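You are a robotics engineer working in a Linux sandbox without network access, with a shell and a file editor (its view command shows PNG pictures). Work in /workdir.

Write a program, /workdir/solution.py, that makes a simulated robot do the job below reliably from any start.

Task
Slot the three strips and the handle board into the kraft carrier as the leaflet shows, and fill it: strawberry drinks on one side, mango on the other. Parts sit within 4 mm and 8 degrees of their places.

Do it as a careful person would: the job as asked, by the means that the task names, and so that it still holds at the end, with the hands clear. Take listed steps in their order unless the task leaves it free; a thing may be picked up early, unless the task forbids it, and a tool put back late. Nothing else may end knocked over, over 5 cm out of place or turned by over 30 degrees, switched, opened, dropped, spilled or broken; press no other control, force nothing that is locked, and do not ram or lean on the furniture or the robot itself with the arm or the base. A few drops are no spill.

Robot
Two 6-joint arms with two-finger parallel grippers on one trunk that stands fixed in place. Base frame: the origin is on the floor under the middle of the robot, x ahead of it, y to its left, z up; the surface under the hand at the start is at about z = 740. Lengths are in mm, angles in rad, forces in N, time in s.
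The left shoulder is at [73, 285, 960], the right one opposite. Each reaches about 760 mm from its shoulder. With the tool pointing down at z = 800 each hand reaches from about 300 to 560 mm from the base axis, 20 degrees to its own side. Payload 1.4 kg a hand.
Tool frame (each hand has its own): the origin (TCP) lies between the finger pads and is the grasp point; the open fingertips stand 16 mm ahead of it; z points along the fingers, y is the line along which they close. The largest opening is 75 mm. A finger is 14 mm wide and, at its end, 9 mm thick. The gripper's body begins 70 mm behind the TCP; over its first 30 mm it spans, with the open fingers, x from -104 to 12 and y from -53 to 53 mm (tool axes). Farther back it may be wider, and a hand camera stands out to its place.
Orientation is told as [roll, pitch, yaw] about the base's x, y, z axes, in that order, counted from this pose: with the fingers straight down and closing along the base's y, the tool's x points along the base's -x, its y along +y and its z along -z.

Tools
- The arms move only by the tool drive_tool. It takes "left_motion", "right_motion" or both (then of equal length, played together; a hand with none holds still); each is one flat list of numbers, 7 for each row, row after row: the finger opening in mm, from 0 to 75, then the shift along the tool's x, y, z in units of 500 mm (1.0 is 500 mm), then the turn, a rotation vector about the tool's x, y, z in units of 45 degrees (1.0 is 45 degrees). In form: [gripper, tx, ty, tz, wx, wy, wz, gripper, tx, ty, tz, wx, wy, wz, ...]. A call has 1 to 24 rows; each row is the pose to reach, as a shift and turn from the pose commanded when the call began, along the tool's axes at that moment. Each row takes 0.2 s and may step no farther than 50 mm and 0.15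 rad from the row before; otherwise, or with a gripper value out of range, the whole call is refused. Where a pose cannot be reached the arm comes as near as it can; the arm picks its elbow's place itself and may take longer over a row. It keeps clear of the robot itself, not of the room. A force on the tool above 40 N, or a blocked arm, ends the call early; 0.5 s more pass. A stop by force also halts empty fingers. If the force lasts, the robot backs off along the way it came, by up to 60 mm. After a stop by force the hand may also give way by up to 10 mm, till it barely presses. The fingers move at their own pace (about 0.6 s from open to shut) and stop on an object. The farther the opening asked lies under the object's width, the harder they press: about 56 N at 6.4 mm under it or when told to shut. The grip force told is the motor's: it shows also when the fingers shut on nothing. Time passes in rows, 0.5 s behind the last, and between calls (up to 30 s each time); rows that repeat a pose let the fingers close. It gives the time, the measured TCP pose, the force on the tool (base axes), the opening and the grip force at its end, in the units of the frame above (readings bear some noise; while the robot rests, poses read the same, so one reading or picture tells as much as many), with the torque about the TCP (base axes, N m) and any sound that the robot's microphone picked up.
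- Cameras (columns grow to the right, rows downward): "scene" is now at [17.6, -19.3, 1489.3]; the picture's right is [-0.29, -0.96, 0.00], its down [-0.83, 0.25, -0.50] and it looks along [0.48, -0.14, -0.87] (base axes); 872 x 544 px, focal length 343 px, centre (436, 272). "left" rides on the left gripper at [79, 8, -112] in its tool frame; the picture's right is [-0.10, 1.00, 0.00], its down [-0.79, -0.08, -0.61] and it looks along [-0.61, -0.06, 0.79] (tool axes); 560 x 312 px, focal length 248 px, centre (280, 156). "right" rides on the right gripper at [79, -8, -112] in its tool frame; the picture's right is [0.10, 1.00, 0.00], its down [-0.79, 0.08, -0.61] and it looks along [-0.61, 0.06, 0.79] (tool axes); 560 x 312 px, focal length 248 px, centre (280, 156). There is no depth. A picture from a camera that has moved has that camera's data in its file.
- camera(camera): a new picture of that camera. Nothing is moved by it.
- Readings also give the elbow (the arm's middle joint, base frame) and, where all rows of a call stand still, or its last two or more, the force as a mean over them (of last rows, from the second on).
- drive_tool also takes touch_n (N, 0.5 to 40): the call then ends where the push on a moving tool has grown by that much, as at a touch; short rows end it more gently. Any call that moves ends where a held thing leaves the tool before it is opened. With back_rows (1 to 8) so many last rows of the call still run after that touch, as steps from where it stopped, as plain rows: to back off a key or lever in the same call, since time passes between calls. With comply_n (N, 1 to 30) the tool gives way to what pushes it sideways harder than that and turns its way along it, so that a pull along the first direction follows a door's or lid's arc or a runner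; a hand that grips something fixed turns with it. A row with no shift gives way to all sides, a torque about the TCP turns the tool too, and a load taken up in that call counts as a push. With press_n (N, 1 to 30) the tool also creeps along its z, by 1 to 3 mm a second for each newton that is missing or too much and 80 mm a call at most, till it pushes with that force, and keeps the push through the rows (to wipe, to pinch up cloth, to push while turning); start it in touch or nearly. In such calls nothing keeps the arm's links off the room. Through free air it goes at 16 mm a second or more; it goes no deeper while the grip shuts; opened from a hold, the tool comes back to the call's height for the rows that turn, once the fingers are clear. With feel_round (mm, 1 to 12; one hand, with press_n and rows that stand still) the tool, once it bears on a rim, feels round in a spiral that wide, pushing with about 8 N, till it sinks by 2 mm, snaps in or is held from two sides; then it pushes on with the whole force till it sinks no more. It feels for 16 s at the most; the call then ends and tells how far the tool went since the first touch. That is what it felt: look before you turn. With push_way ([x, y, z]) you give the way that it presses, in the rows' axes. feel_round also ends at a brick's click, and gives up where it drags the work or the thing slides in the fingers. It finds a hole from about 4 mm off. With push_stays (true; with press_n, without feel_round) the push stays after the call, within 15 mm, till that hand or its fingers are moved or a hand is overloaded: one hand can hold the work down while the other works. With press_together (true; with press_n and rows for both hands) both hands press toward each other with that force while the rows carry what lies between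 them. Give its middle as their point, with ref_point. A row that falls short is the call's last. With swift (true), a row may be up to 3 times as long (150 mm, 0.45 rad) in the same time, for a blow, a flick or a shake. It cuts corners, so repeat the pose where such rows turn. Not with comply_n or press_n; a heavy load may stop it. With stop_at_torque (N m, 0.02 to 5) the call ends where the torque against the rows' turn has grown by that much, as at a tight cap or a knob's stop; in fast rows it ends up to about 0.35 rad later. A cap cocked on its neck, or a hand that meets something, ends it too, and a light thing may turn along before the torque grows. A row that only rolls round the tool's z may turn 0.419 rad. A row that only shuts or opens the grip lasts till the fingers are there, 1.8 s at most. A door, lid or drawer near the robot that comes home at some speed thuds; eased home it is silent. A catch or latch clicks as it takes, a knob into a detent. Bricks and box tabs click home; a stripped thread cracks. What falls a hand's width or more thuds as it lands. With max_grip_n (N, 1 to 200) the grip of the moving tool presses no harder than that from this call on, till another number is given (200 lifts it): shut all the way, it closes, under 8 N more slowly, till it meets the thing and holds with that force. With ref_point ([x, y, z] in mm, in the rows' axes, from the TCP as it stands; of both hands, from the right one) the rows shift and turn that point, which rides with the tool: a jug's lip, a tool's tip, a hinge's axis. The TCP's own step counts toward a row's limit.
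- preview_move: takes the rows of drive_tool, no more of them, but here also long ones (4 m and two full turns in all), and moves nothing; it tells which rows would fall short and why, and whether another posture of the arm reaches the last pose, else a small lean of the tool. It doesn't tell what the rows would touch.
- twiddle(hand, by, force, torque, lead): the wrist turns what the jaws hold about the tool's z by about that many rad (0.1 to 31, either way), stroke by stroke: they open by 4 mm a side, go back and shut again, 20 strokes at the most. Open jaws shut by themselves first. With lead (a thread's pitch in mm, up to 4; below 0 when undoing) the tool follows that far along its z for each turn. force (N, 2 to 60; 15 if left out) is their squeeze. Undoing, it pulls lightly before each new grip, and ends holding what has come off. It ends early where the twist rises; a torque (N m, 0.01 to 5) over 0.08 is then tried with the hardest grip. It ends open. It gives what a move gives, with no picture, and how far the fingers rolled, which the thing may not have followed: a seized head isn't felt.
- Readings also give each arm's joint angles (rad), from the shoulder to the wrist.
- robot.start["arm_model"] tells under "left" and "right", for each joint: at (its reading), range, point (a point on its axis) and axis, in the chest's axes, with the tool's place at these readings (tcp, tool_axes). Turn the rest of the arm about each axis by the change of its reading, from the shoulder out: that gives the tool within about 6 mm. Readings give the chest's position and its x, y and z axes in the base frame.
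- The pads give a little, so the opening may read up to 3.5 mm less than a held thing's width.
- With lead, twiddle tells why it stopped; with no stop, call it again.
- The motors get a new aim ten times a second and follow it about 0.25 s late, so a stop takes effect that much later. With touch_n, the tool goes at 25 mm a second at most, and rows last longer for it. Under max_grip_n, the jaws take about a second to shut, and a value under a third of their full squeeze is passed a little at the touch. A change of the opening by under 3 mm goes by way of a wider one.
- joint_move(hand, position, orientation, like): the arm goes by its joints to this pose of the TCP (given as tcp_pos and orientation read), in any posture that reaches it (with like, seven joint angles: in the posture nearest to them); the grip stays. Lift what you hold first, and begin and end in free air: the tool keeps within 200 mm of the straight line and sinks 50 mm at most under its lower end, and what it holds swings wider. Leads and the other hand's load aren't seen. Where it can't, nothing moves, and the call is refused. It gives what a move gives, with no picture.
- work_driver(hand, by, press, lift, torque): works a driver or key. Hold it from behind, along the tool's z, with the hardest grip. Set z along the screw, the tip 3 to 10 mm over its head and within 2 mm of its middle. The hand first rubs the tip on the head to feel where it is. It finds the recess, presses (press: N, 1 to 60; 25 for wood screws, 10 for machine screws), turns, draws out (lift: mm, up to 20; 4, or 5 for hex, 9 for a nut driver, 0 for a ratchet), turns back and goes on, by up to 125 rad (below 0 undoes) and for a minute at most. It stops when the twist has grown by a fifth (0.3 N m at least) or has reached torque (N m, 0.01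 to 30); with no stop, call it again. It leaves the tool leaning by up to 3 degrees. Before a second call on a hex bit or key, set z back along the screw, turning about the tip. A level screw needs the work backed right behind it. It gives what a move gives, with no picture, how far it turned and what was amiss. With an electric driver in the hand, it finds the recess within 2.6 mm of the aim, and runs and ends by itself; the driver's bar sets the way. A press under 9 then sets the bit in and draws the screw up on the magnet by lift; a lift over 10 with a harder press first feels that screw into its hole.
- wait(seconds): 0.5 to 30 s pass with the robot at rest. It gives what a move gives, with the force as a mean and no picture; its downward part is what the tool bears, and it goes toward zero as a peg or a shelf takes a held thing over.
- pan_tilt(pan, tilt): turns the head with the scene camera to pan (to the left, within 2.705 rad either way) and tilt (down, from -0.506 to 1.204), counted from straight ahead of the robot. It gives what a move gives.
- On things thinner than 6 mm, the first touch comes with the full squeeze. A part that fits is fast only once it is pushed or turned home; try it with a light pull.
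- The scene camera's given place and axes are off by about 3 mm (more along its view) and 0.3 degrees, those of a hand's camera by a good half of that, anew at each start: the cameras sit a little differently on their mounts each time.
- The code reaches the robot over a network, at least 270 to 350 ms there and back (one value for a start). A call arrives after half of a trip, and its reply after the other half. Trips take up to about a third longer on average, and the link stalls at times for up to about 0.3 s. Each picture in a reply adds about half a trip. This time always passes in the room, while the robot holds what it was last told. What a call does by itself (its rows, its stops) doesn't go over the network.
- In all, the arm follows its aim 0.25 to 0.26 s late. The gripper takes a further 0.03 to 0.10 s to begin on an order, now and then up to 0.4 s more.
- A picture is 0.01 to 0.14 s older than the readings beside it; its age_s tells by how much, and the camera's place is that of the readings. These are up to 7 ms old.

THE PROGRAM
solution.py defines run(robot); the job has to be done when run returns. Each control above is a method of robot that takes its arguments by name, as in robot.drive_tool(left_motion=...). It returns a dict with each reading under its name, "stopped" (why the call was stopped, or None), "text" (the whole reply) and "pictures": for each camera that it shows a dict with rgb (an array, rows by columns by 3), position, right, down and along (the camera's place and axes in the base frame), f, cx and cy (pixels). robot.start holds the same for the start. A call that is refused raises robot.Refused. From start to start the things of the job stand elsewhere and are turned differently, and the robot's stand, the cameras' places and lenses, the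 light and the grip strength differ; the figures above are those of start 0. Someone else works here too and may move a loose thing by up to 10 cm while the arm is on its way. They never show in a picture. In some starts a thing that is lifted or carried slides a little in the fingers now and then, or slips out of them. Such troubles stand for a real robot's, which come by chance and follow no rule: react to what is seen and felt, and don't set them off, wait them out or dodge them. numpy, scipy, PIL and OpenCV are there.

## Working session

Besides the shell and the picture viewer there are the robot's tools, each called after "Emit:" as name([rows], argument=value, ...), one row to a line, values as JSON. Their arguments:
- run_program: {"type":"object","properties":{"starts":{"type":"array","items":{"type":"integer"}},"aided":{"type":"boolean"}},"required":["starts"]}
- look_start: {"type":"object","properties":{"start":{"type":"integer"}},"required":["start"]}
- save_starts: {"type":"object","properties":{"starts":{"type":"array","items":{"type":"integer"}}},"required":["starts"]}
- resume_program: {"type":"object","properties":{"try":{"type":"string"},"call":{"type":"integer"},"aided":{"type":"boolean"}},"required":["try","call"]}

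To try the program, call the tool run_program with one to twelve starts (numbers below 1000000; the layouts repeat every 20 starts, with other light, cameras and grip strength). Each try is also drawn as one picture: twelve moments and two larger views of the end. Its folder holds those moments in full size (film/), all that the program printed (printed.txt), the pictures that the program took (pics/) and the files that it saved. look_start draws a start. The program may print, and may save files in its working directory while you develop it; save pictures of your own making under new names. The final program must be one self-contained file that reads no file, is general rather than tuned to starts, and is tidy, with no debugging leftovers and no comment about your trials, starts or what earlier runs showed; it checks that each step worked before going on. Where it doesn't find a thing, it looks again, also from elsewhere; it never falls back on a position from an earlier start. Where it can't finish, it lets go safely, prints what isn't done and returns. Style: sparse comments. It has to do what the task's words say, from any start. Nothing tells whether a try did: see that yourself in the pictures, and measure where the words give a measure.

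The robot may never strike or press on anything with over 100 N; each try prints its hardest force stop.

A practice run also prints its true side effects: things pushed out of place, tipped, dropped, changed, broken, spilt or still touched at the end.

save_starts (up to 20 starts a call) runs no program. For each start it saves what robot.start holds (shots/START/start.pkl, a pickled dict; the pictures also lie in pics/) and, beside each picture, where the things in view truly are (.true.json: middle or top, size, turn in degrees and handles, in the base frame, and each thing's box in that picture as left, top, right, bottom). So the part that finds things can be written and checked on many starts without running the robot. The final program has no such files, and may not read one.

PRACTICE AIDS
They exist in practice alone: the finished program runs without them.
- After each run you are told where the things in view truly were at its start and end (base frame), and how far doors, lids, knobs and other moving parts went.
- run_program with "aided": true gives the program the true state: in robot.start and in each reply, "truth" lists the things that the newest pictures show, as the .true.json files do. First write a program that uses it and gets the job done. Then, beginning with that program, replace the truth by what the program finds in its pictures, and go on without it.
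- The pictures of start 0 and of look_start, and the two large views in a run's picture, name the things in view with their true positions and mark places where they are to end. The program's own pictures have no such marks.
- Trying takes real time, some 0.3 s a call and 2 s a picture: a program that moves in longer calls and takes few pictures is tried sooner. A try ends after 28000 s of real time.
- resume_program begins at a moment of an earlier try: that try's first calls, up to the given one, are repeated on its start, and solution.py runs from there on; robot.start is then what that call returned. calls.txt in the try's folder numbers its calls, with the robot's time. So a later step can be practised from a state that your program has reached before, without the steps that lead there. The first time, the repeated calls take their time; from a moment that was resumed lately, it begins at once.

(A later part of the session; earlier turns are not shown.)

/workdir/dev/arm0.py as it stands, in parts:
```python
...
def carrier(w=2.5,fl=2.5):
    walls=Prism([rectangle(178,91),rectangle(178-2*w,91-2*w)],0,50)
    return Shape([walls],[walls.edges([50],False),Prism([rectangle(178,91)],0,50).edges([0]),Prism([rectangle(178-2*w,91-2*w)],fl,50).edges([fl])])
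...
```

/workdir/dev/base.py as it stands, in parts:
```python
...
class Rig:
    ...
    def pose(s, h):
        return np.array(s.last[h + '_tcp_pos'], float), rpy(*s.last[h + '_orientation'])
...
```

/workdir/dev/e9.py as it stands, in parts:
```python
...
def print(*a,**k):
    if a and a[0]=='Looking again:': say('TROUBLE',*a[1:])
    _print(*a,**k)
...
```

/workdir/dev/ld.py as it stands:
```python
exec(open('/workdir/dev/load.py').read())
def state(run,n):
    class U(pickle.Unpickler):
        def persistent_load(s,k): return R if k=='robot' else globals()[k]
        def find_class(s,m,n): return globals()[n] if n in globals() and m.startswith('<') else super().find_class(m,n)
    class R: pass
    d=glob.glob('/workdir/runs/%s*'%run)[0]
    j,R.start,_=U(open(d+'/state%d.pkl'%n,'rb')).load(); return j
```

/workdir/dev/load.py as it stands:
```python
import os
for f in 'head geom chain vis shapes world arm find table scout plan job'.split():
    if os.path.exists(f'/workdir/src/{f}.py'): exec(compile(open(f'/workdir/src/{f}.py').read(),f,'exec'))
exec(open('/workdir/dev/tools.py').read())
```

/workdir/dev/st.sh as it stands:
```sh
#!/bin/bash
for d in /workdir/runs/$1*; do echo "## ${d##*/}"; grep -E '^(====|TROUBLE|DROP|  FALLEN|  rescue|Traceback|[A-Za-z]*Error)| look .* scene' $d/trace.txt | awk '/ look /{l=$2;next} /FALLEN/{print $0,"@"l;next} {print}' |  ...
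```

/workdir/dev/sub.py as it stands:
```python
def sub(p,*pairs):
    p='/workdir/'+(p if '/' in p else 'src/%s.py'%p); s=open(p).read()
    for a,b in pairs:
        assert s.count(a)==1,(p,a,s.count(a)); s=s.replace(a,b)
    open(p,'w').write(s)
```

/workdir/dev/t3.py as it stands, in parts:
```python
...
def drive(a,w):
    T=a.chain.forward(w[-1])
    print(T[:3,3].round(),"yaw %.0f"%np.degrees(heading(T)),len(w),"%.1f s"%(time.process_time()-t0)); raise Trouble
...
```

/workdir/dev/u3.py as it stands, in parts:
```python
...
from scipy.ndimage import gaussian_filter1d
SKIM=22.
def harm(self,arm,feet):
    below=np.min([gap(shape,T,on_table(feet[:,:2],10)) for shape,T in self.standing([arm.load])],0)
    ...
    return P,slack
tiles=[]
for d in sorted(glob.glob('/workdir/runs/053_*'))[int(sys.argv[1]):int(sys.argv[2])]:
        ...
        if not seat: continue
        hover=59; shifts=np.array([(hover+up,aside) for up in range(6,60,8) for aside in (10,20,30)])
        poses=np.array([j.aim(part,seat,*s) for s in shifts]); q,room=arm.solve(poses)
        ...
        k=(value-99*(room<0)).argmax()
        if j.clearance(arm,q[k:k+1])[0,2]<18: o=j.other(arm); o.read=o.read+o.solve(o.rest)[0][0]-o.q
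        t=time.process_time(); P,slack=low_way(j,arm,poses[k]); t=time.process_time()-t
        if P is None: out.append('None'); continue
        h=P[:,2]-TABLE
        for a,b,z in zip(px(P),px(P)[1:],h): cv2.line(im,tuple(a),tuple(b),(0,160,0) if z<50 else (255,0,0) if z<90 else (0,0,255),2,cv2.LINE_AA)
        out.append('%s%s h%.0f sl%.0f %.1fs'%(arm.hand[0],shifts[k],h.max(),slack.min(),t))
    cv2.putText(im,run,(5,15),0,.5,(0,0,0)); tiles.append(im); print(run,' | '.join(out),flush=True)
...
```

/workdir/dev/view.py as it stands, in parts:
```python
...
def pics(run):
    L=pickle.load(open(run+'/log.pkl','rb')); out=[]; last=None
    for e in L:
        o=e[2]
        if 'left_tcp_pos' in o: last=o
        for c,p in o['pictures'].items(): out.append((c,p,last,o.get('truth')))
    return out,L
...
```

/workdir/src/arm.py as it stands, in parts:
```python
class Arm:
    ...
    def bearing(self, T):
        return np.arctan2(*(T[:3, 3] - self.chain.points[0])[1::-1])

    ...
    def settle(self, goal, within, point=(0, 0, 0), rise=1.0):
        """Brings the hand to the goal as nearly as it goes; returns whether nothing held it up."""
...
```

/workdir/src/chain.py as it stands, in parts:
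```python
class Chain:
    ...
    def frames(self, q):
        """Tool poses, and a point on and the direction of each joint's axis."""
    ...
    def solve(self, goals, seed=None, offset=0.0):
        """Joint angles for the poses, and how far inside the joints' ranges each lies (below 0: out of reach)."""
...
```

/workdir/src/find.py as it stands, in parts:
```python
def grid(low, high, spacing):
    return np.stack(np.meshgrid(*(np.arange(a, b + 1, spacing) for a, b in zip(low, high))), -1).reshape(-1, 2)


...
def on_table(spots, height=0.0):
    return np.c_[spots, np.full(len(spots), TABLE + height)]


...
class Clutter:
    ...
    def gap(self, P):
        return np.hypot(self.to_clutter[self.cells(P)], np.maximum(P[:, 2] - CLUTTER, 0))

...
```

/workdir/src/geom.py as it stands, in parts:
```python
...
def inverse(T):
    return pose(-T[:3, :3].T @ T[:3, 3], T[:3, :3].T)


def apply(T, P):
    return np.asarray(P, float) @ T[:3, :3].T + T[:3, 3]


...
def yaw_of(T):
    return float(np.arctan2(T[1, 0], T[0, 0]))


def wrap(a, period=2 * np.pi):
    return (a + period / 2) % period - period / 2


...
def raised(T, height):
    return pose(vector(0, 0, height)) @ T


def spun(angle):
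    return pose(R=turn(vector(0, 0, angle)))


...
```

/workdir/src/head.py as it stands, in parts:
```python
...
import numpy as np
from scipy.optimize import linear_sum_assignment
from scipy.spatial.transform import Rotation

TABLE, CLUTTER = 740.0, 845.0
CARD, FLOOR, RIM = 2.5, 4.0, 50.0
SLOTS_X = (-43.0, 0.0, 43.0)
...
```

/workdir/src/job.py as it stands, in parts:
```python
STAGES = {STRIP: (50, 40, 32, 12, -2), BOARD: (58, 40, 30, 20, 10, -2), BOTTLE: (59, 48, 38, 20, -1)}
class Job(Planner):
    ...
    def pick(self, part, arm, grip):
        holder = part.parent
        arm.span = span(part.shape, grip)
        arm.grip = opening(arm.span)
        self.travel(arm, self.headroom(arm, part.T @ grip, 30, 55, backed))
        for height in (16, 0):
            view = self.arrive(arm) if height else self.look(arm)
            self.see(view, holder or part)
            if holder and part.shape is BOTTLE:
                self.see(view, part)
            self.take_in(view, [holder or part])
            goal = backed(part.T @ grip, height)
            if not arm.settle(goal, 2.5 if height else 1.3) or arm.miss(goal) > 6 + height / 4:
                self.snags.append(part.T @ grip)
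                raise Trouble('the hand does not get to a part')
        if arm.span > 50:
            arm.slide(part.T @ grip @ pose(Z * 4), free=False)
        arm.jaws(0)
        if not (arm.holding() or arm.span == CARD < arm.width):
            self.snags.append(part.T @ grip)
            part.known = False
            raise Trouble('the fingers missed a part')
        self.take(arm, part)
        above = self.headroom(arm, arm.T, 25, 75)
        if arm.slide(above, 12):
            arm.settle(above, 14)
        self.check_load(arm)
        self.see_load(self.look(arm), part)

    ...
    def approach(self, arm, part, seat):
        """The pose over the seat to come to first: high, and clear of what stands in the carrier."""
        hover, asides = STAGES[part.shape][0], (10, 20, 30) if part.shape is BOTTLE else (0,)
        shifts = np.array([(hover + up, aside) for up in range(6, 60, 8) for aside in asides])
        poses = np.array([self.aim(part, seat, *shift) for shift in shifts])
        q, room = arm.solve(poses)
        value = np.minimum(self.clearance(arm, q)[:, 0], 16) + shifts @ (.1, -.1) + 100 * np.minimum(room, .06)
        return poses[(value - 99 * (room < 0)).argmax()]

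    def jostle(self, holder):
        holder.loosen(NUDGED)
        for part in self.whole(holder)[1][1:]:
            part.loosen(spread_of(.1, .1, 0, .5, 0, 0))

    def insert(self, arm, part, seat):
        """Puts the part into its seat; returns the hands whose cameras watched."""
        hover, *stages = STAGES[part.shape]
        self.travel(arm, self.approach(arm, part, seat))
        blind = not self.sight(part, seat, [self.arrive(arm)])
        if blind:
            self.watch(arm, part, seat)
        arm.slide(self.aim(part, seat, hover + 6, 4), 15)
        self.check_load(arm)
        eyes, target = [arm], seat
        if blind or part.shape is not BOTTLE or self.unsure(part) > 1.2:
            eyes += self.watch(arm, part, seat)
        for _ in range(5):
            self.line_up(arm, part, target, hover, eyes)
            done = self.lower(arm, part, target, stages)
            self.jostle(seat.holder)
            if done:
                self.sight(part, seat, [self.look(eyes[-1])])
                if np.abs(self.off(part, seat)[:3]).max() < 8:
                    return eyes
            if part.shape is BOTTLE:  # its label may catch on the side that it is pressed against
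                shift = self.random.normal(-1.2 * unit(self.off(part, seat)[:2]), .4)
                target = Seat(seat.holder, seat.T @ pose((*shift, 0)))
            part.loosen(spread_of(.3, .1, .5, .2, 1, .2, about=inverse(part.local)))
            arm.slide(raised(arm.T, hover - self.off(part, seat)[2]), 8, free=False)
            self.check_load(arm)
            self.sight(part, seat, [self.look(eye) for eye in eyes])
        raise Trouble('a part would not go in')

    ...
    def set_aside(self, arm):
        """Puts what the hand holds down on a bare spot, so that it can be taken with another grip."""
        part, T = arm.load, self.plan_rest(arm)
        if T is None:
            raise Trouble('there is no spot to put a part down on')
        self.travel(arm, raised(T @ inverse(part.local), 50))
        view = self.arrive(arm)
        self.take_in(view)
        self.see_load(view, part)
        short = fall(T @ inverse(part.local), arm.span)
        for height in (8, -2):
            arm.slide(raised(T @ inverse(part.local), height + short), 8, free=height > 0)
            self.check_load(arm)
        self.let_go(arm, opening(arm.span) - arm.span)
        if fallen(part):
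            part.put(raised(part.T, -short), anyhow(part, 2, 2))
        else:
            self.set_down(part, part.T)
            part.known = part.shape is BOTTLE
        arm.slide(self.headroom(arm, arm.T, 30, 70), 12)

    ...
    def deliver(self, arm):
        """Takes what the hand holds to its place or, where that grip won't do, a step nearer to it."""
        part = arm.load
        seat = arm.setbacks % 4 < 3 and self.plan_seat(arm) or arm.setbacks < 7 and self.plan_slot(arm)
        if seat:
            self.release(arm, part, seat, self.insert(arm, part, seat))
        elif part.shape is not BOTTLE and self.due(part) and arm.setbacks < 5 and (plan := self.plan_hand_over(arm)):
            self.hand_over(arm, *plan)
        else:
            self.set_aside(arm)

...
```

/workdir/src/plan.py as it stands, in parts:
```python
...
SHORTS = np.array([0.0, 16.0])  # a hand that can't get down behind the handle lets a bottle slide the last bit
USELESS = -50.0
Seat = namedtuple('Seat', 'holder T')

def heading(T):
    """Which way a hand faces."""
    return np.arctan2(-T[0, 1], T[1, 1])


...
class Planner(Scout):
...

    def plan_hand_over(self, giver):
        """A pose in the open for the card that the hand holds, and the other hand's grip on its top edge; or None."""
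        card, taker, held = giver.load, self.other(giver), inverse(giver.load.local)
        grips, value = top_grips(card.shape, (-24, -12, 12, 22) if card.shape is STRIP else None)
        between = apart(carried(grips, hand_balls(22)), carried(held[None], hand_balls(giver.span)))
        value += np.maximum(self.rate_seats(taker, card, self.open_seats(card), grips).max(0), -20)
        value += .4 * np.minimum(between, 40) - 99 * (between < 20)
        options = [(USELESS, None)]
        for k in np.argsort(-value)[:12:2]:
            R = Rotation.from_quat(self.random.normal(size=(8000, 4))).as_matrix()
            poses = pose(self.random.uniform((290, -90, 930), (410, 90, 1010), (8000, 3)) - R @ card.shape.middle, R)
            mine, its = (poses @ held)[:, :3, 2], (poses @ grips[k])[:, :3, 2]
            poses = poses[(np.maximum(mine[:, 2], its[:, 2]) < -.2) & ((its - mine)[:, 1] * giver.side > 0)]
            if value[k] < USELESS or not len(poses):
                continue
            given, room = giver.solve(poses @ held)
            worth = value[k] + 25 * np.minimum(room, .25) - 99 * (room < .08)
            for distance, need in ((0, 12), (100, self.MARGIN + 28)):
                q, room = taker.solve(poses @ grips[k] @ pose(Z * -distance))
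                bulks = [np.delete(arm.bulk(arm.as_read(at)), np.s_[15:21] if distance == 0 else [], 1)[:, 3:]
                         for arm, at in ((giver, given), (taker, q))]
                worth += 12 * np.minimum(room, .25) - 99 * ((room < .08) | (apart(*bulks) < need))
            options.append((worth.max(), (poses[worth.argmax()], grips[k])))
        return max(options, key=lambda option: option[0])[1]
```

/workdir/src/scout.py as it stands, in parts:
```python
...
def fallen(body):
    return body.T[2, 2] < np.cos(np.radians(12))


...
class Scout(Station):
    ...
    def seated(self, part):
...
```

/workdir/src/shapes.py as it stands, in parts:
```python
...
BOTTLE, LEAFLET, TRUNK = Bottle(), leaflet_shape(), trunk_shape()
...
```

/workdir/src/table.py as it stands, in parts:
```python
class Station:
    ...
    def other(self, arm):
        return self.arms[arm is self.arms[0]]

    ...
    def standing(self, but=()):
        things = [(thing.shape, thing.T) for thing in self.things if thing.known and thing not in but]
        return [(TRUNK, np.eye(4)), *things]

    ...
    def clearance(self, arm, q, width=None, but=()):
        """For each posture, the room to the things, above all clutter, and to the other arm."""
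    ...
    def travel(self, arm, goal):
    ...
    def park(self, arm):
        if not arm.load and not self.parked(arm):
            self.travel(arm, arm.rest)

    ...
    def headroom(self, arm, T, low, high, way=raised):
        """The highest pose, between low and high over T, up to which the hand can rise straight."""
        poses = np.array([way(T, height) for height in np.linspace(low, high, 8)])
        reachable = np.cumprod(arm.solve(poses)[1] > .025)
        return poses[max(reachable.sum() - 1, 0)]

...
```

View /workdir/tmp/a.png

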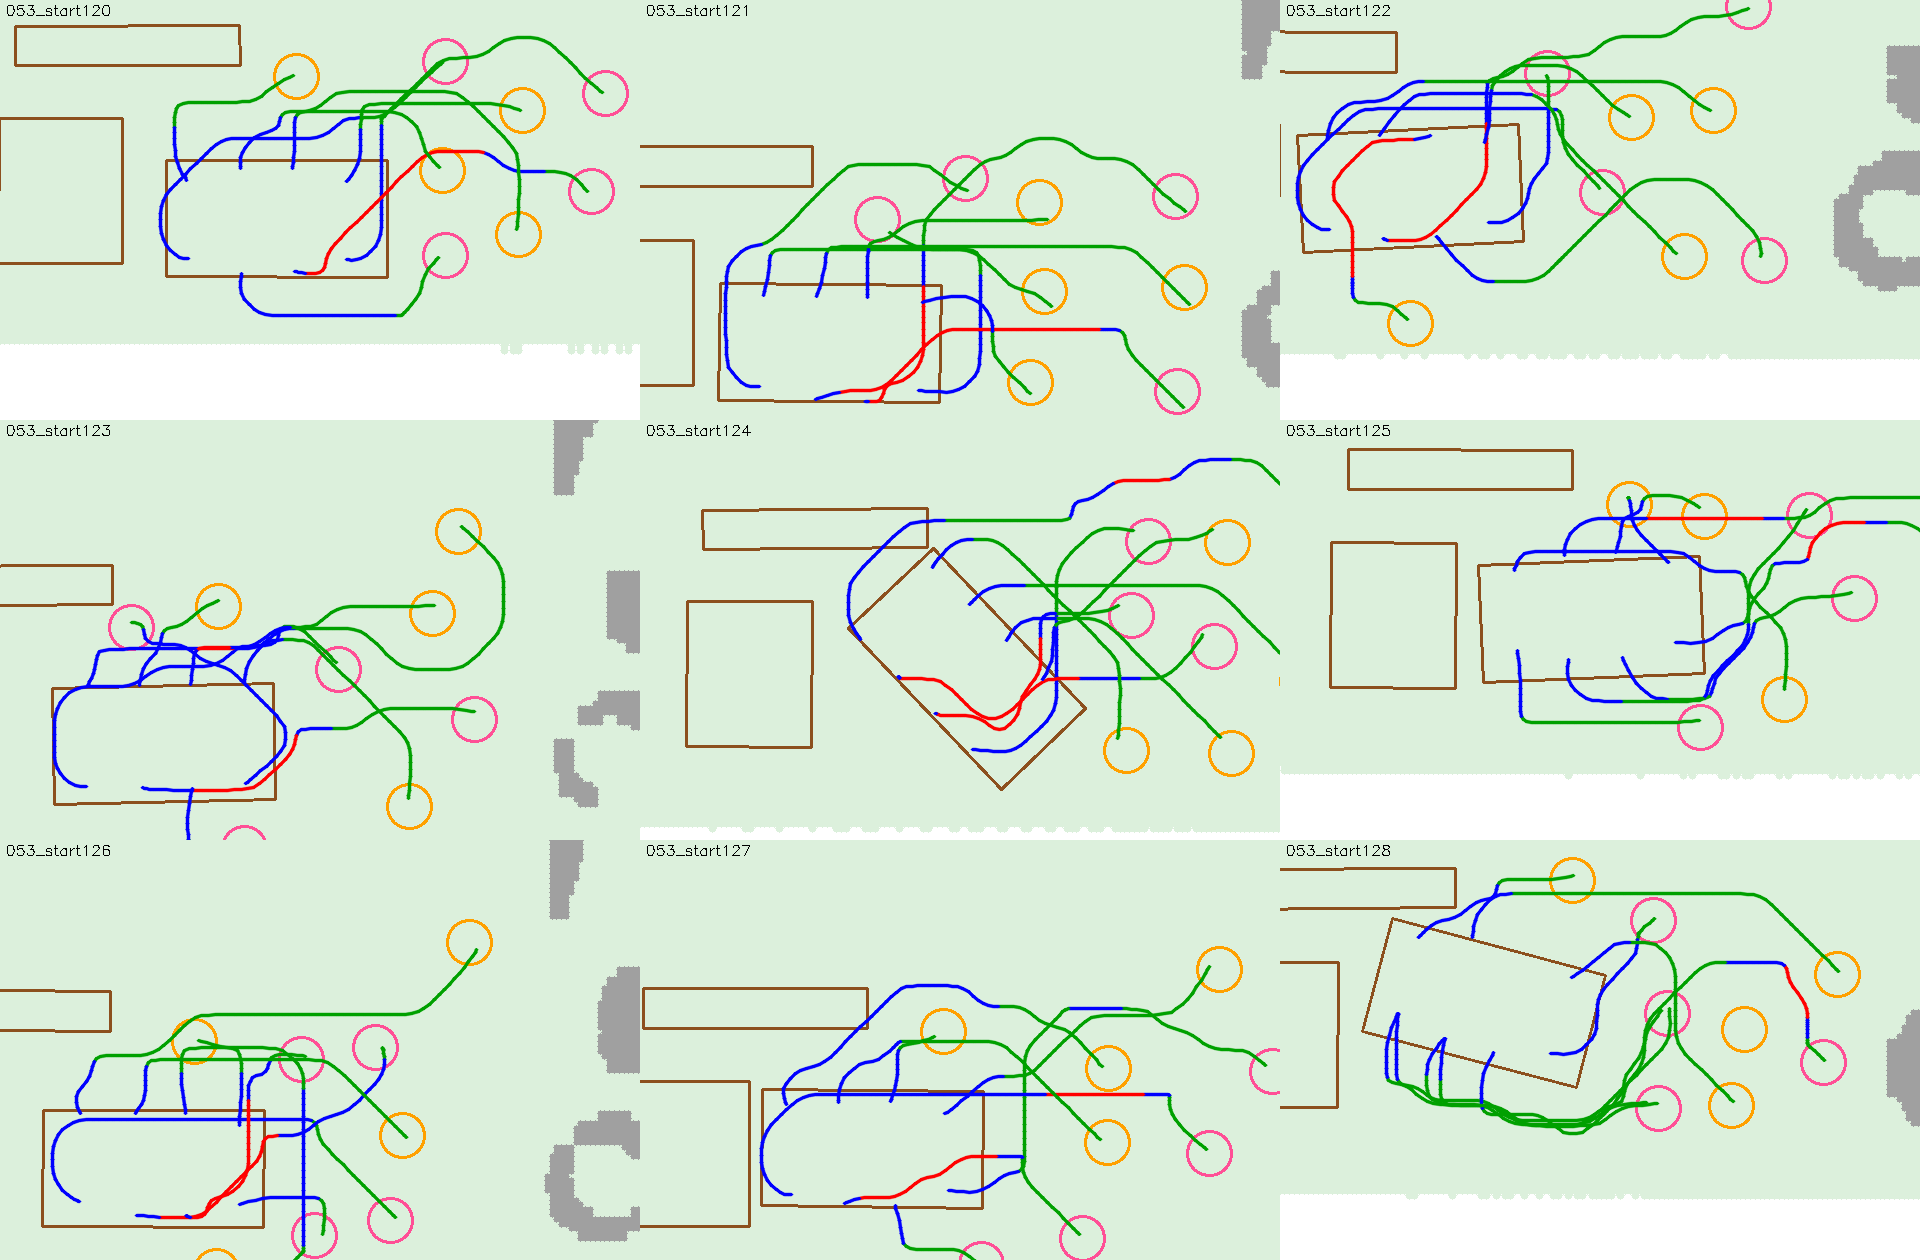

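```bash
cd /workdir && cat > dev/u4.py <<'E'
exec(open('/workdir/dev/ld.py').read())
import re
E=[];F=[]
for d in sorted(glob.glob('/workdir/runs/053_*')):
    run=d.split('/')[-1]
    J=pickle.load(open(d+'/joints.pkl','rb'))
    ns=sorted(int(re.findall(r'state(\d+)',f)[0]) for f in glob.glob(d+'/state*.pkl'))
    S=[state(run,n) for n in ns]; job=S[1]
    first=next(n for n,j in zip(ns,S) if j.seated(j.board))
    for k,j in enumerate(J):
        if j['load'] and j['call']>first:
            arm=job.arms[j['hand']=='right']; nx=next(x for x in J[k+1:] if x['hand']==j['hand'])
            T=arm.chain.frames(np.array([j['q0'],j['path'][-1],j['q1'],nx['q0']]))[0]
            if np.linalg.norm((T[1]-T[0])[:2,3])>40:
                p=apply(inverse(T[1]),T[1][:3,3]-Z*70); P=[apply(t,p) for t in T]
                E.append(P[3]-P[2]); F.append(P[3]-P[1])
for A in (np.array(E),np.array(F)):
    print(len(A),'xy',np.percentile(np.linalg.norm(A[:,:2],axis=1),[50,90,97,100]),'z',np.percentile(A[:,2],[0,3,50,97,100]))
E
python dev/u4.py
```

```text
80 xy [1.02 2.01 2.65 3.2 ] z [-4.67 -3.17 -0.82  0.8   1.08]
80 xy [2.42 4.64 6.06 7.52] z [-10.78  -7.97  -2.15   3.33   5.37]
```

```bash
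cd /workdir && cat runs/05[34]*/printed.txt | grep -v "^call" | sed 's/cpu.*//' | sort | uniq -c | sort -rn; diff -r src old/src_l && echo src-same; cat > /tmp/ed.py <<'E'
import sys; sys.path.insert(0,'/workdir/dev')
from sub import sub
sub('head',("from scipy.optimize import linear_sum_assignment\n","from scipy.optimize import linear_sum_assignment\nfrom scipy.sparse import csr_matrix\nfrom scipy.sparse.csgraph import dijkstra\nfrom scipy.spatial import cKDTree\n"))
sub('plan',("USELESS = -50.0\n","LEVELS = (22, 46, 68, 86, 104, 128)  # heights over the table at which a drink may be carried\nUSELESS = -50.0\n"),
("    def plan_hand_over(self, giver):",'''    def room_round(self, drink, feet):
        """How far the nearest other thing is from each of these points on a drink's axis."""
        return np.min([self.clutter.gap(feet), *(gap(shape, T, feet) for shape, T in self.standing([drink]))], 0)

    def harm(self, drink, feet):
        """How bad a fall from each of these places would be: from high up, onto things or near the table's edge."""
        inland, height = self.clutter.inland(feet), feet[:, 2] - TABLE
        bare = np.minimum(self.room_round(drink, on_table(feet[:, :2], 10)), inland) > 22
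        topples = np.where(bare, np.clip((height - 25) / 70, .05, 1), 1)
        return topples * (.06 + np.exp(-inland / 60)) * (1 + height / 100)

    def plan_low_way(self, arm, goal):
        """Joint angles on the free way for an upright drink along which a fall would do the least harm; or None."""
        drink, hands = arm.load, np.array([arm.T, goal])
        ends, bearings = (hands @ drink.local)[:, :3, 3], [arm.bearing(T) for T in hands]
        swing = np.diff(bearings + wrap(np.subtract([heading(T) for T in hands], bearings)))
        spots = np.vstack([ends[:, :2], grid(ends[:, :2].min(0) - 70, ends[:, :2].max(0) + 70, 17.0)])
        feet = np.vstack([on_table(spots, height) for height in LEVELS])
        feet = np.vstack([ends, feet[(self.room_round(drink, feet + 15 * Z) > 26) & (self.clutter.inland(feet) > 20)]])
        away = np.linalg.norm(feet[:, None, :2] - ends[:, :2], axis=2)
        poses = pose(feet) @ spun(yaw_of(drink.T) + swing * away[:, 0] / away.sum(1)) @ inverse(drink.local)
        q, room = arm.solve(np.concatenate([hands, poses[2:]]))
        room[:2] = 1
        feet, away, q = feet[room > .02], away[room > .02], q[room > .02]
        free = self.clearance(arm, q)[:, ::2]
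        slack = (free - np.minimum((free[:2] - 2 + .15 * away[..., None]).min(1), (13, self.MARGIN))).min(1)
        cost = self.harm(drink, feet) + .01 + .02 * np.exp(-np.maximum(slack, 0) / 4)
        pairs = cKDTree(feet).query_pairs(30, output_type='ndarray')
        i, j = pairs[(slack[pairs] > 0).all(1)].T
        costs = (cost[i] + cost[j]) * (1 + np.linalg.norm(feet[i] - feet[j], axis=1))
        onward, way = dijkstra(csr_matrix((costs, (i, j)), (len(q), len(q))), False, 1, True)[1], [0]
        while onward[way[-1]] >= 0:
            way.append(onward[way[-1]])
        between = np.linspace(q[way], q[[*way[1:], 1]], 5).reshape(-1, 6)
        sound = way[-1] == 1 and (self.clearance(arm, between)[:, ::2] > np.minimum(free[:2].min(0) - 3, 8)).all()
        return q[way] if sound else None

    def plan_hand_over(self, giver):'''))
sub('job',("        above = self.headroom(arm, arm.T, 25, 75)\n","        low = part.shape is BOTTLE and not holder and not fallen(part)\n        above = raised(arm.T, LEVELS[0]) if low else self.headroom(arm, arm.T, 25, 75)\n"),
("arm.settle(above, 14)","arm.settle(above, 6 if low else 14)"),
('''        """The pose over the seat to come to first: high, and clear of what stands in the carrier."""
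        hover, asides = STAGES[part.shape][0], (10, 20, 30) if part.shape is BOTTLE else (0,)
        shifts = np.array([(hover + up, aside) for up in range(6, 60, 8) for aside in asides])
''','''        """The pose over the seat to come to first, clear of what stands there: high for a card, low for a drink."""
        asides, lofty = ((10, 20, 30), -.1) if part.shape is BOTTLE else ((0,), .1)
        shifts = np.array([(STAGES[part.shape][0] + up, aside) for up in range(6, 60, 8) for aside in asides])
'''),
("np.minimum(self.clearance(arm, q)[:, 0], 16) + shifts @ (.1, -.1)","np.minimum(self.clearance(arm, q)[:, 0], 14) + shifts @ (lofty, -.1)"),
("    def jostle(self, holder):",'''    def bring(self, arm, goal):
        """Takes the load to the goal; a drink fresh from the table goes low, if it is known where everything is."""
        part, way = arm.load, None
        if part.shape is BOTTLE and part.T[2, 3] < TABLE + LEVELS[1] and all(other.known for other in self.parts):
            way = None if fallen(part) else self.plan_low_way(arm, goal)
        if way is None:
            self.travel(arm, goal)
        else:
            self.drive(arm, way)

    def jostle(self, holder):'''),
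("        self.travel(arm, self.approach(arm, part, seat))","        self.bring(arm, self.approach(arm, part, seat))"),
("        self.travel(arm, raised(T @ inverse(part.local), 50))","        self.bring(arm, raised(T @ inverse(part.local), 50))"),
("        holder = part.parent\n","        holder = part.parent\n        if part.shape is BOTTLE:\n            self.park(self.other(arm))\n"))
E
python /tmp/ed.py; python -c "import scipy; print(scipy.__version__)"
```

```text
     19 The carrier is built and filled.
     10 seated 12 
      9 Looking again: the next part is not to be seen, or out of reach
      9 Looking again: a part slipped out of the fingers
      1 Not in place: 1 x strawberry drink
      1 Looking again: the hand does not get to a part
src-same
1.16.1
```

```bash
cd /workdir && cat > /tmp/ed.py <<'E'
import sys; sys.path.insert(0,'/workdir/dev')
from sub import sub
sub('job',('''        part, way = arm.load, None
        if part.shape is BOTTLE and part.T[2, 3] < TABLE + LEVELS[1] and all(other.known for other in self.parts):
            way = None if fallen(part) else self.plan_low_way(arm, goal)
        if way is None:
''','''        part = arm.load
        low = part.shape is BOTTLE and part.T[2, 3] < TABLE + LEVELS[1] and all(other.known for other in self.parts)
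        way = self.plan_low_way(arm, goal) if low and min(part.T[2, 2], (goal @ part.local)[2, 2]) > .98 else None
        if way is None:
'''))
E
python /tmp/ed.py; python - <<'E'
s=open('/workdir/dev/u3.py').read()
a=s.index('from scipy.spatial'); b=s.index('tiles=[]')
s=s[:a]+'SKIM=22.\n'+s[b:]
a=s.index('        hover=59'); b=s.index('        if P is None')
s=s[:a]+'''        o=j.other(arm); o.read=o.read+o.solve(o.rest)[0][0]-o.q
        t=time.process_time(); goal=j.approach(arm,part,seat); way=j.plan_low_way(arm,goal); t=time.process_time()-t
        P=None if way is None else (arm.chain.frames(way)[0]@part.local)[:,:3,3]
'''+s[b:]
s=s.replace("""'%s%s h%.0f sl%.0f %.1fs'%(arm.hand[0],shifts[k],h.max(),slack.min(),t)""","""'%s h%.0f e%.0f dq%.2f n%d %.1fs'%(arm.hand[0],h.max(),h[-1],np.abs(np.diff(way,axis=0)).max(),len(way),t)""")
open('/workdir/dev/u5.py','w').write(s)
E
python dev/u5.py 1 10
```

```text
053_start121 l h86 e77 dq0.17 n20 3.9s | r h86 e77 dq0.14 n13 1.8s | r h128 e77 dq0.16 n22 1.1s | r h128 e77 dq0.14 n26 4.5s | l h86 e77 dq0.22 n8 0.8s | r h77 e77 dq0.16 n17 1.6s | r h77 e77 dq0.15 n13 2.6s | r h77 e77 dq0.16 n21 2.5s
053_start122 r h86 e77 dq0.13 n9 2.3s | l h86 e77 dq0.27 n22 2.2s | l h77 e77 dq0.12 n20 2.7s | r h104 e77 dq0.18 n28 5.0s | r h77 e77 dq0.30 n10 1.2s | None | r h77 e77 dq0.17 n21 2.8s | l h86 e85 dq0.30 n17 2.4s
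053_start123 l h86 e77 dq0.16 n21 2.8s | l h86 e77 dq0.21 n13 2.0s | r h128 e77 dq0.21 n18 2.7s | l h86 e77 dq0.48 n7 0.4s | l h77 e77 dq0.23 n13 2.2s | r h104 e77 dq0.26 n21 3.7s | r h104 e77 dq0.16 n14 3.1s | r h77 e77 dq0.27 n7 0.8s
053_start124 r h104 e77 dq0.20 n28 3.8s | r h86 e77 dq0.10 n16 3.0s | r h128 e77 dq0.16 n17 2.2s | r h128 e77 dq0.18 n15 1.8s | r h76 e76 dq0.13 n14 2.5s | r h76 e76 dq0.21 n12 2.8s | r h76 e76 dq0.14 n12 2.4s | r h84 e84 dq0.10 n17 3.4s
053_start125 r h77 e77 dq0.22 n13 1.6s | r h104 e77 dq0.14 n16 2.3s | r h77 e77 dq0.14 n14 1.8s | r h128 e85 dq0.12 n15 2.9s | r h104 e77 dq0.15 n20 2.8s | r h86 e77 dq0.21 n6 0.8s | r h104 e77 dq0.16 n23 2.6s | r h86 e77 dq0.21 n8 1.4s
053_start126 l h128 e77 dq0.13 n21 1.1s | r h86 e85 dq0.11 n8 0.7s | r h128 e77 dq0.18 n16 3.1s | r h128 e77 dq0.23 n15 2.4s | l h77 e77 dq0.14 n6 2.0s | r h77 e77 dq0.26 n23 4.6s | l h77 e77 dq0.34 n24 0.8s | r h86 e77 dq0.28 n17 1.8s
053_start127 r h86 e77 dq0.13 n24 2.2s | r h104 e77 dq0.15 n30 2.9s | r h128 e77 dq0.19 n15 1.1s | l h77 e77 dq0.66 n6 0.5s | r h104 e77 dq0.12 n17 2.9s | r h76 e76 dq0.11 n14 3.4s | r h86 e77 dq0.17 n6 0.9s | r h86 e85 dq0.15 n15 2.5s
053_start128 l h77 e77 dq0.17 n18 1.8s | r h86 e77 dq0.16 n11 1.9s | l h77 e77 dq0.16 n17 1.5s | l h77 e77 dq0.17 n18 1.7s | l h77 e77 dq0.17 n16 1.7s | r h104 e77 dq0.13 n31 2.0s | r h76 e76 dq0.17 n13 2.9s | r h86 e77 dq0.20 n10 1.3s | None | r h85 e85 dq0.30 n20 2.7s
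053_start129 l h104 e77 dq0.10 n14 1.7s | r h86 e77 dq0.11 n13 2.1s | r h104 e101 dq0.21 n16 1.6s | r h86 e77 dq0.13 n21 2.3s | l h86 e77 dq0.20 n19 0.9s | r h77 e77 dq0.19 n23 3.0s | r h86 e77 dq0.23 n11 1.2s | r h85 e85 dq0.30 n20 3.0s
```

```bash
cd /workdir && cat > dev/cfg.py <<'E'
DROP.update(p=0); MOST=9
spy(Planner,'plan_low_way',lambda r,j,a,g: say('==== LOW',None if r is None else len(r)))
E
dev/mk
```

```text
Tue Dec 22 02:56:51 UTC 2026
```

Emit:
run_program(starts=[231,234,222,224], aided=true)

```text
start 231: the program ran to its end; ended at 964 s after 396 calls; force stops 0; side effects: none; picture: runs/055_start231/film.png
truly, at the start (base frame, mm): kraft drinks carrier middle [402.0, -19.0, 765.0], turned -89.0 degrees; cross strip middle [370.0, 185.0, 771.0], turned -90.0 degrees; cross strip middle [415.0, 185.0, 771.0], turned -90.0 degrees; cross strip middle [460.0, 185.0, 771.0], turned -90.0 degrees; handle board middle [537.0, 130.0, 798.0], turned -90.0 degrees; strawberry drink middle [495.0, 70.0, 782.0], turned 166.0 degrees; strawberry drink middle [376.0, -197.0, 782.0], turned -56.0 degrees; strawberry drink middle [310.0, -90.0, 782.0], turned 25.0 degrees; strawberry drink middle [442.0, -157.0, 782.0], turned -8.0 degrees; mango drink middle [599.0, -274.0, 782.0], turned 131.0 degrees; mango drink middle [513.0, -123.0, 782.0], turned 28.0 degrees; mango drink middle [450.0, -265.0, 782.0], turned 5.0 degrees; mango drink middle [381.0, -273.0, 782.0], turned 27.0 degrees; double-sided tape roll middle [395.0, -375.0, 752.0], turned -90.0 degrees; narrow hub middle [515.0, -400.0, 793.0], turned -90.0 degrees; tape dispenser middle [424.0, -540.0, 785.0], turned -90.0 degrees
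truly, at the end (base frame, mm): kraft drinks carrier middle [402.0, -21.0, 765.0], turned -88.0 degrees; cross strip middle [402.0, 22.0, 771.0], turned -178.0 degrees; cross strip middle [402.0, -21.0, 771.0], turned 2.0 degrees; cross strip middle [403.0, -65.0, 771.0], turned 2.0 degrees; handle board middle [402.0, -21.0, 798.0], turned -89.0 degrees; strawberry drink middle [380.0, -2.0, 786.0], turned -169.0 degrees; strawberry drink middle [381.0, -88.0, 786.0], turned -34.0 degrees; strawberry drink middle [380.0, 43.0, 786.0], turned 44.0 degrees; strawberry drink middle [381.0, -43.0, 786.0], turned -33.0 degrees; mango drink middle [423.0, 44.0, 786.0], turned 168.0 degrees; mango drink middle [423.0, -1.0, 786.0], turned 11.0 degrees; mango drink middle [425.0, -43.0, 786.0], turned 4.0 degrees; mango drink middle [428.0, -85.0, 786.0], turned 3.0 degrees; double-sided tape roll middle [395.0, -375.0, 752.0], turned -90.0 degrees; tape dispenser middle [424.0, -540.0, 785.0], turned -90.0 degrees; narrow hub middle [515.0, -400.0, 793.0], turned -90.0 degrees
truly, parts that move: light switch rocker turns from -7 (shut) to 7 (open) degrees: 7 at the start, 7 to 7 on the way, 7 at the end
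call 24 stopped: stopped in row 8 (left hand): the held thing left the tool; the commanded pose is now the measured one
Looking again: a part slipped out of the fingers
The carrier is built and filled.
seated 12 cpu 344

start 234: the program ran to its end; ended at 1044 s after 438 calls; force stops 0; side effects: none; picture: runs/055_start234/film.png
truly, at the start (base frame, mm): kraft drinks carrier middle [309.0, -100.0, 765.0], turned -90.0 degrees; cross strip middle [270.0, 85.0, 771.0], turned -90.0 degrees; cross strip middle [315.0, 85.0, 771.0], turned -90.0 degrees; cross strip middle [360.0, 85.0, 771.0], turned -90.0 degrees; handle board middle [437.0, 30.0, 798.0], turned -90.0 degrees; strawberry drink middle [266.0, -263.0, 782.0], turned -106.0 degrees; strawberry drink middle [419.0, -103.0, 782.0], turned 84.0 degrees; strawberry drink middle [254.0, -382.0, 782.0], turned 43.0 degrees; strawberry drink middle [394.0, -10.0, 782.0], turned 89.0 degrees; mango drink middle [403.0, -205.0, 782.0], turned 37.0 degrees; mango drink middle [333.0, -320.0, 782.0], turned -17.0 degrees; mango drink middle [408.0, -356.0, 782.0], turned 122.0 degrees; mango drink middle [418.0, -280.0, 782.0], turned 11.0 degrees; double-sided tape roll middle [295.0, -475.0, 752.0], turned -90.0 degrees; narrow hub middle [415.0, -500.0, 793.0], turned -90.0 degrees; leaflet middle [576.0, -131.0, 873.0], turned -91.0 degrees
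truly, at the end (base frame, mm): kraft drinks carrier middle [308.0, -97.0, 765.0], turned -90.0 degrees; cross strip middle [308.0, -54.0, 771.0], turned 0.0 degrees; cross strip middle [308.0, -98.0, 771.0], turned 0.0 degrees; cross strip middle [308.0, -141.0, 771.0], turned 0.0 degrees; handle board middle [308.0, -98.0, 798.0], turned -90.0 degrees; strawberry drink middle [287.0, -78.0, 786.0], turned 34.0 degrees; strawberry drink middle [287.0, -164.0, 786.0], turned 94.0 degrees; strawberry drink middle [285.0, -34.0, 786.0], turned -152.0 degrees; strawberry drink middle [286.0, -120.0, 786.0], turned 24.0 degrees; mango drink middle [329.0, -33.0, 786.0], turned 62.0 degrees; mango drink middle [330.0, -162.0, 786.0], turned -37.0 degrees; mango drink middle [330.0, -78.0, 786.0], turned 132.0 degrees; mango drink middle [330.0, -119.0, 786.0], turned 9.0 degrees; double-sided tape roll middle [295.0, -475.0, 752.0], turned -90.0 degrees; narrow hub middle [415.0, -500.0, 793.0], turned -90.0 degrees; tape dispenser middle [324.0, -640.0, 785.0], turned -90.0 degrees
Looking again: the hand does not get to a part
Looking again: a part would not go in
The carrier is built and filled.
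seated 12 cpu 371

start 222: the program ran to its end; ended at 944 s after 365 calls; force stops 0; side effects: none; picture: runs/055_start222/film.png
truly, at the start (base frame, mm): kraft drinks carrier middle [423.0, 74.0, 765.0], turned -87.0 degrees; cross strip middle [370.0, 235.0, 771.0], turned -90.0 degrees; cross strip middle [415.0, 235.0, 771.0], turned -90.0 degrees; cross strip middle [460.0, 235.0, 771.0], turned -90.0 degrees; handle board middle [537.0, 180.0, 798.0], turned -90.0 degrees; strawberry drink middle [421.0, -85.0, 782.0], turned 165.0 degrees; strawberry drink middle [577.0, -206.0, 782.0], turned -144.0 degrees; strawberry drink middle [365.0, -220.0, 782.0], turned -1.0 degrees; strawberry drink middle [520.0, -39.0, 782.0], turned -92.0 degrees; mango drink middle [368.0, -154.0, 782.0], turned -79.0 degrees; mango drink middle [311.0, 73.0, 782.0], turned -21.0 degrees; mango drink middle [490.0, -177.0, 782.0], turned -30.0 degrees; mango drink middle [483.0, -109.0, 782.0], turned -90.0 degrees; tape dispenser middle [424.0, -490.0, 785.0], turned -90.0 degrees; double-sided tape roll middle [395.0, -325.0, 752.0], turned -90.0 degrees; kraft tape roll middle [395.0, -655.0, 758.0], turned -90.0 degrees
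truly, at the end (base frame, mm): kraft drinks carrier middle [422.0, 73.0, 765.0], turned -87.0 degrees; cross strip middle [421.0, 116.0, 771.0], turned 3.0 degrees; cross strip middle [423.0, 73.0, 771.0], turned 3.0 degrees; cross strip middle [425.0, 29.0, 771.0], turned 3.0 degrees; handle board middle [423.0, 72.0, 798.0], turned -87.0 degrees; strawberry drink middle [397.0, 137.0, 786.0], turned 174.0 degrees; strawberry drink middle [401.0, 93.0, 786.0], turned -154.0 degrees; strawberry drink middle [404.0, 50.0, 786.0], turned 53.0 degrees; strawberry drink middle [405.0, 5.0, 786.0], turned -75.0 degrees; mango drink middle [442.0, 96.0, 786.0], turned -20.0 degrees; mango drink middle [447.0, 53.0, 786.0], turned 23.0 degrees; mango drink middle [449.0, 8.0, 786.0], turned -70.0 degrees; mango drink middle [442.0, 139.0, 786.0], turned -68.0 degrees; double-sided tape roll middle [395.0, -325.0, 752.0], turned -90.0 degrees; tape dispenser middle [424.0, -490.0, 785.0], turned -90.0 degrees; narrow hub middle [515.0, -350.0, 793.0], turned -90.0 degrees
The carrier is built and filled.
seated 12 cpu 351

start 224: the program ran to its end; ended at 1130 s after 468 calls; force stops 0; side effects: none; picture: runs/055_start224/film.png
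truly, at the start (base frame, mm): kraft drinks carrier middle [369.0, -96.0, 765.0], turned -136.0 degrees; cross strip middle [320.0, 85.0, 771.0], turned -90.0 degrees; cross strip middle [365.0, 85.0, 771.0], turned -90.0 degrees; cross strip middle [410.0, 85.0, 771.0], turned -90.0 degrees; handle board middle [487.0, 30.0, 798.0], turned -90.0 degrees; strawberry drink middle [467.0, -395.0, 782.0], turned -66.0 degrees; strawberry drink middle [414.0, -232.0, 782.0], turned -66.0 degrees; strawberry drink middle [389.0, -301.0, 782.0], turned -155.0 degrees; strawberry drink middle [477.0, -247.0, 782.0], turned 176.0 degrees; mango drink middle [300.0, -315.0, 782.0], turned 97.0 degrees; mango drink middle [301.0, -228.0, 782.0], turned -84.0 degrees; mango drink middle [360.0, -375.0, 782.0], turned 16.0 degrees; mango drink middle [476.0, -312.0, 782.0], turned 0.0 degrees; double-sided tape roll middle [345.0, -475.0, 752.0], turned -90.0 degrees; narrow hub middle [465.0, -500.0, 793.0], turned -90.0 degrees; leaflet middle [625.0, -46.0, 873.0], turned -89.0 degrees
truly, at the end (base frame, mm): kraft drinks carrier middle [373.0, -98.0, 765.0], turned -136.0 degrees; cross strip middle [405.0, -68.0, 771.0], turned -46.0 degrees; cross strip middle [373.0, -99.0, 771.0], turned -46.0 degrees; cross strip middle [342.0, -128.0, 771.0], turned -46.0 degrees; handle board middle [374.0, -99.0, 798.0], turned -136.0 degrees; strawberry drink middle [405.0, -37.0, 786.0], turned 28.0 degrees; strawberry drink middle [342.0, -96.0, 786.0], turned 107.0 degrees; strawberry drink middle [376.0, -67.0, 786.0], turned -24.0 degrees; strawberry drink middle [312.0, -127.0, 786.0], turned 165.0 degrees; mango drink middle [374.0, -130.0, 786.0], turned 53.0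 degrees; mango drink middle [435.0, -70.0, 786.0], turned -95.0 degrees; mango drink middle [404.0, -101.0, 786.0], turned -15.0 degrees; mango drink middle [341.0, -160.0, 786.0], turned -72.0 degrees; double-sided tape roll middle [345.0, -475.0, 752.0], turned -90.0 degrees; narrow hub middle [465.0, -500.0, 793.0], turned -90.0 degrees; tape dispenser middle [374.0, -640.0, 785.0], turned -90.0 degrees
truly, parts that move: light switch rocker turns from -7 (shut) to 7 (open) degrees: 7 at the start, 7 to 7 on the way, 7 at the end
call 20 stopped: stopped in row 8 (right hand): the held thing left the tool; the commanded pose is now the measured one
Looking again: a part slipped out of the fingers
call 333 stopped: stopped in row 14 (right hand): the held thing left the tool; the commanded pose is now the measured one
Looking again: a part slipped out of the fingers
The carrier is built and filled.
seated 12 cpu 454
```

```bash
cd /workdir && cat > dev/u6.py <<'E'
exec(open('/workdir/dev/ld.py').read())
import re,sys
E=[];F=[]
for d in sorted(glob.glob('/workdir/runs/%s*'%sys.argv[1])):
    run=d.split('/')[-1]; P=pickle.load(open(d+'/pics.pkl','rb')); J=pickle.load(open(d+'/joints.pkl','rb'))
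    known=[]; msgs=[]; car=None
    for k,e in enumerate(P):
        for t in e['truth'] or []:
            c=np.array(t['centre'])
            if 'carrier' in t['name']:
                s=np.r_[c[:2],t['yaw']]
                if car is not None and np.abs(s-car).max()>2.5: msgs.append('carrier %s @%d'%(s-car,e['call']))
                car=s
            elif 'drink' in t['name'] and abs(t['foot_top_z'][0]-740)<1:
                near=[x for x in known if np.linalg.norm(x-c)<25]
                if not near: known.append(c)
                elif np.linalg.norm(near[0]-c)>1.5:
                    hand=min(np.linalg.norm((T[:3,3]-c)[:2]) for T,w in e['arms'])
                    if hand>25: msgs.append('drink %s by %.0f @%d'%(c[:2],np.linalg.norm(near[0]-c),e['call']))
                    near[0][:]=c
    L=open(d+'/trace.txt').read()
    print(run,'low',re.findall(r'LOW (\w+)',L),'locateFAIL',L.count('locate FAIL'),msgs)
    ns=sorted(int(re.findall(r'state(\d+)',f)[0]) for f in glob.glob(d+'/state*.pkl'))
    S=[state(run,n) for n in ns]; job=S[1]
    first=next(n for n,j in zip(ns,S) if j.seated(j.board))
    for k,j in enumerate(J):
        if j['load'] and j['call']>first:
            arm=job.arms[j['hand']=='right']; nx=next(x for x in J[k+1:] if x['hand']==j['hand'])
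            T=arm.chain.frames(np.array([j['q0'],j['path'][-1],j['q1'],nx['q0']]))[0]
            if np.linalg.norm((T[1]-T[0])[:2,3])>40:
                p=apply(inverse(T[1]),T[1][:3,3]-Z*70); Q=[apply(t,p) for t in T]
                if np.linalg.norm(Q[2]-Q[1])<25: E.append(Q[3]-Q[2]); F.append(Q[3]-Q[1])
for A in (np.array(E),np.array(F)):
    print(len(A),'xy',np.percentile(np.linalg.norm(A[:,:2],axis=1),[50,90,97,100]),'z',np.percentile(A[:,2],[0,3,50,97,100]))
E
python dev/u6.py 055; python dev/u6.py 053 | cut -c1-250; dev/st.sh 055_start234; dev/st.sh 055_start224
```

```text
055_start222 low ['10', '21', '19', '28', '16', '17', 'None', '17'] locateFAIL 2 []
055_start224 low ['28', '17', '18', '15', '14', '15', '11', '11', '17'] locateFAIL 1 ['carrier [ 3. -2.  1.] @173']
055_start231 low ['11', '8', '12', '14', '13', '25', '15', '11'] locateFAIL 1 []
055_start234 low ['32', '12', '15', '14', '13', '13', '14', '21'] locateFAIL 1 []
34 xy [1.2  2.12 2.49 2.75] z [-3.56 -3.01 -1.06  0.82  1.48]
34 xy [2.39 4.09 5.46 6.45] z [-9.03 -5.77 -2.1   0.96  1.06]
053_start120 low [] locateFAIL 0 ['carrier [-2.  4.  0.] @115']
053_start121 low [] locateFAIL 0 []
053_start122 low [] locateFAIL 3 []
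053_start123 low [] locateFAIL 0 []
053_start124 low [] locateFAIL 1 []
053_start125 low [] locateFAIL 1 []
053_start126 low [] locateFAIL 0 []
053_start127 low [] locateFAIL 1 []
053_start128 low [] locateFAIL 1 ['drink [ 358. -126.] by 7 @151', 'drink [ 434. -137.] by 2 @223']
053_start129 low [] locateFAIL 1 ['carrier [-5.  4.  0.] @145']
80 xy [1.02 2.01 2.65 3.2 ] z [-4.67 -3.17 -0.82  0.8   1.08]
80 xy [2.42 4.64 6.06 7.52] z [-10.78  -7.97  -2.15   3.33   5.37]
## 055_start234
PICK strip0 l; INSERT strip0 l; PICK strip1 l; INSERT strip1 l; PICK strip2 r; TROUBLE the hand does not get to a part
PICK strip2 l; INSERT strip2 l; PICK board l; INSERT board l; PICK s3 r; INSERT s3 r; LOW 32
PICK s0 r; INSERT s0 r; LOW 12
PICK s2 l; INSERT s2 l; LOW 15
PICK s1 r; INSERT s1 r; LOW 14
TROUBLE a part would not go in
INSERT s1 r; PICK m1 r; INSERT m1 r; LOW 13
PICK m0 r; INSERT m0 r; LOW 13
PICK m2 r; INSERT m2 r; LOW 14
PICK m3 r; INSERT m3 r; LOW 21

## 055_start224
PICK strip0 r; TROUBLE a part slipped out of the fingers
 FALLEN STRIP card 1 [322.5 94.2 786.7] axis [ 0.7 0.1 -0.7] 0.79/25 truth off 17 cpu 4 @5
 FALLEN STRIP card 2 [327.8 95.6 771.5] axis [-0. -0. 1.] 0.63/61 truth off 11 cpu 7 @5
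PICK strip0 r; INSERT strip0 r; PICK strip1 l; INSERT strip1 l; PICK strip2 l; INSERT strip2 l; PICK board r; INSERT board r; PICK s3 r; INSERT s3 r; LOW 28
PICK s2 r; INSERT s2 r; LOW 17
PICK s0 r; INSERT s0 r; LOW 18
PICK s1 r; INSERT s1 r; LOW 15
TROUBLE a part slipped out of the fingers
PICK s1 r; INSERT s1 r; LOW 14
PICK m0 r; INSERT m0 r; LOW 15
PICK m1 r; INSERT m1 r; LOW 11
PICK m2 r; INSERT m2 r; LOW 11
PICK m3 r; INSERT m3 r; LOW 17
```

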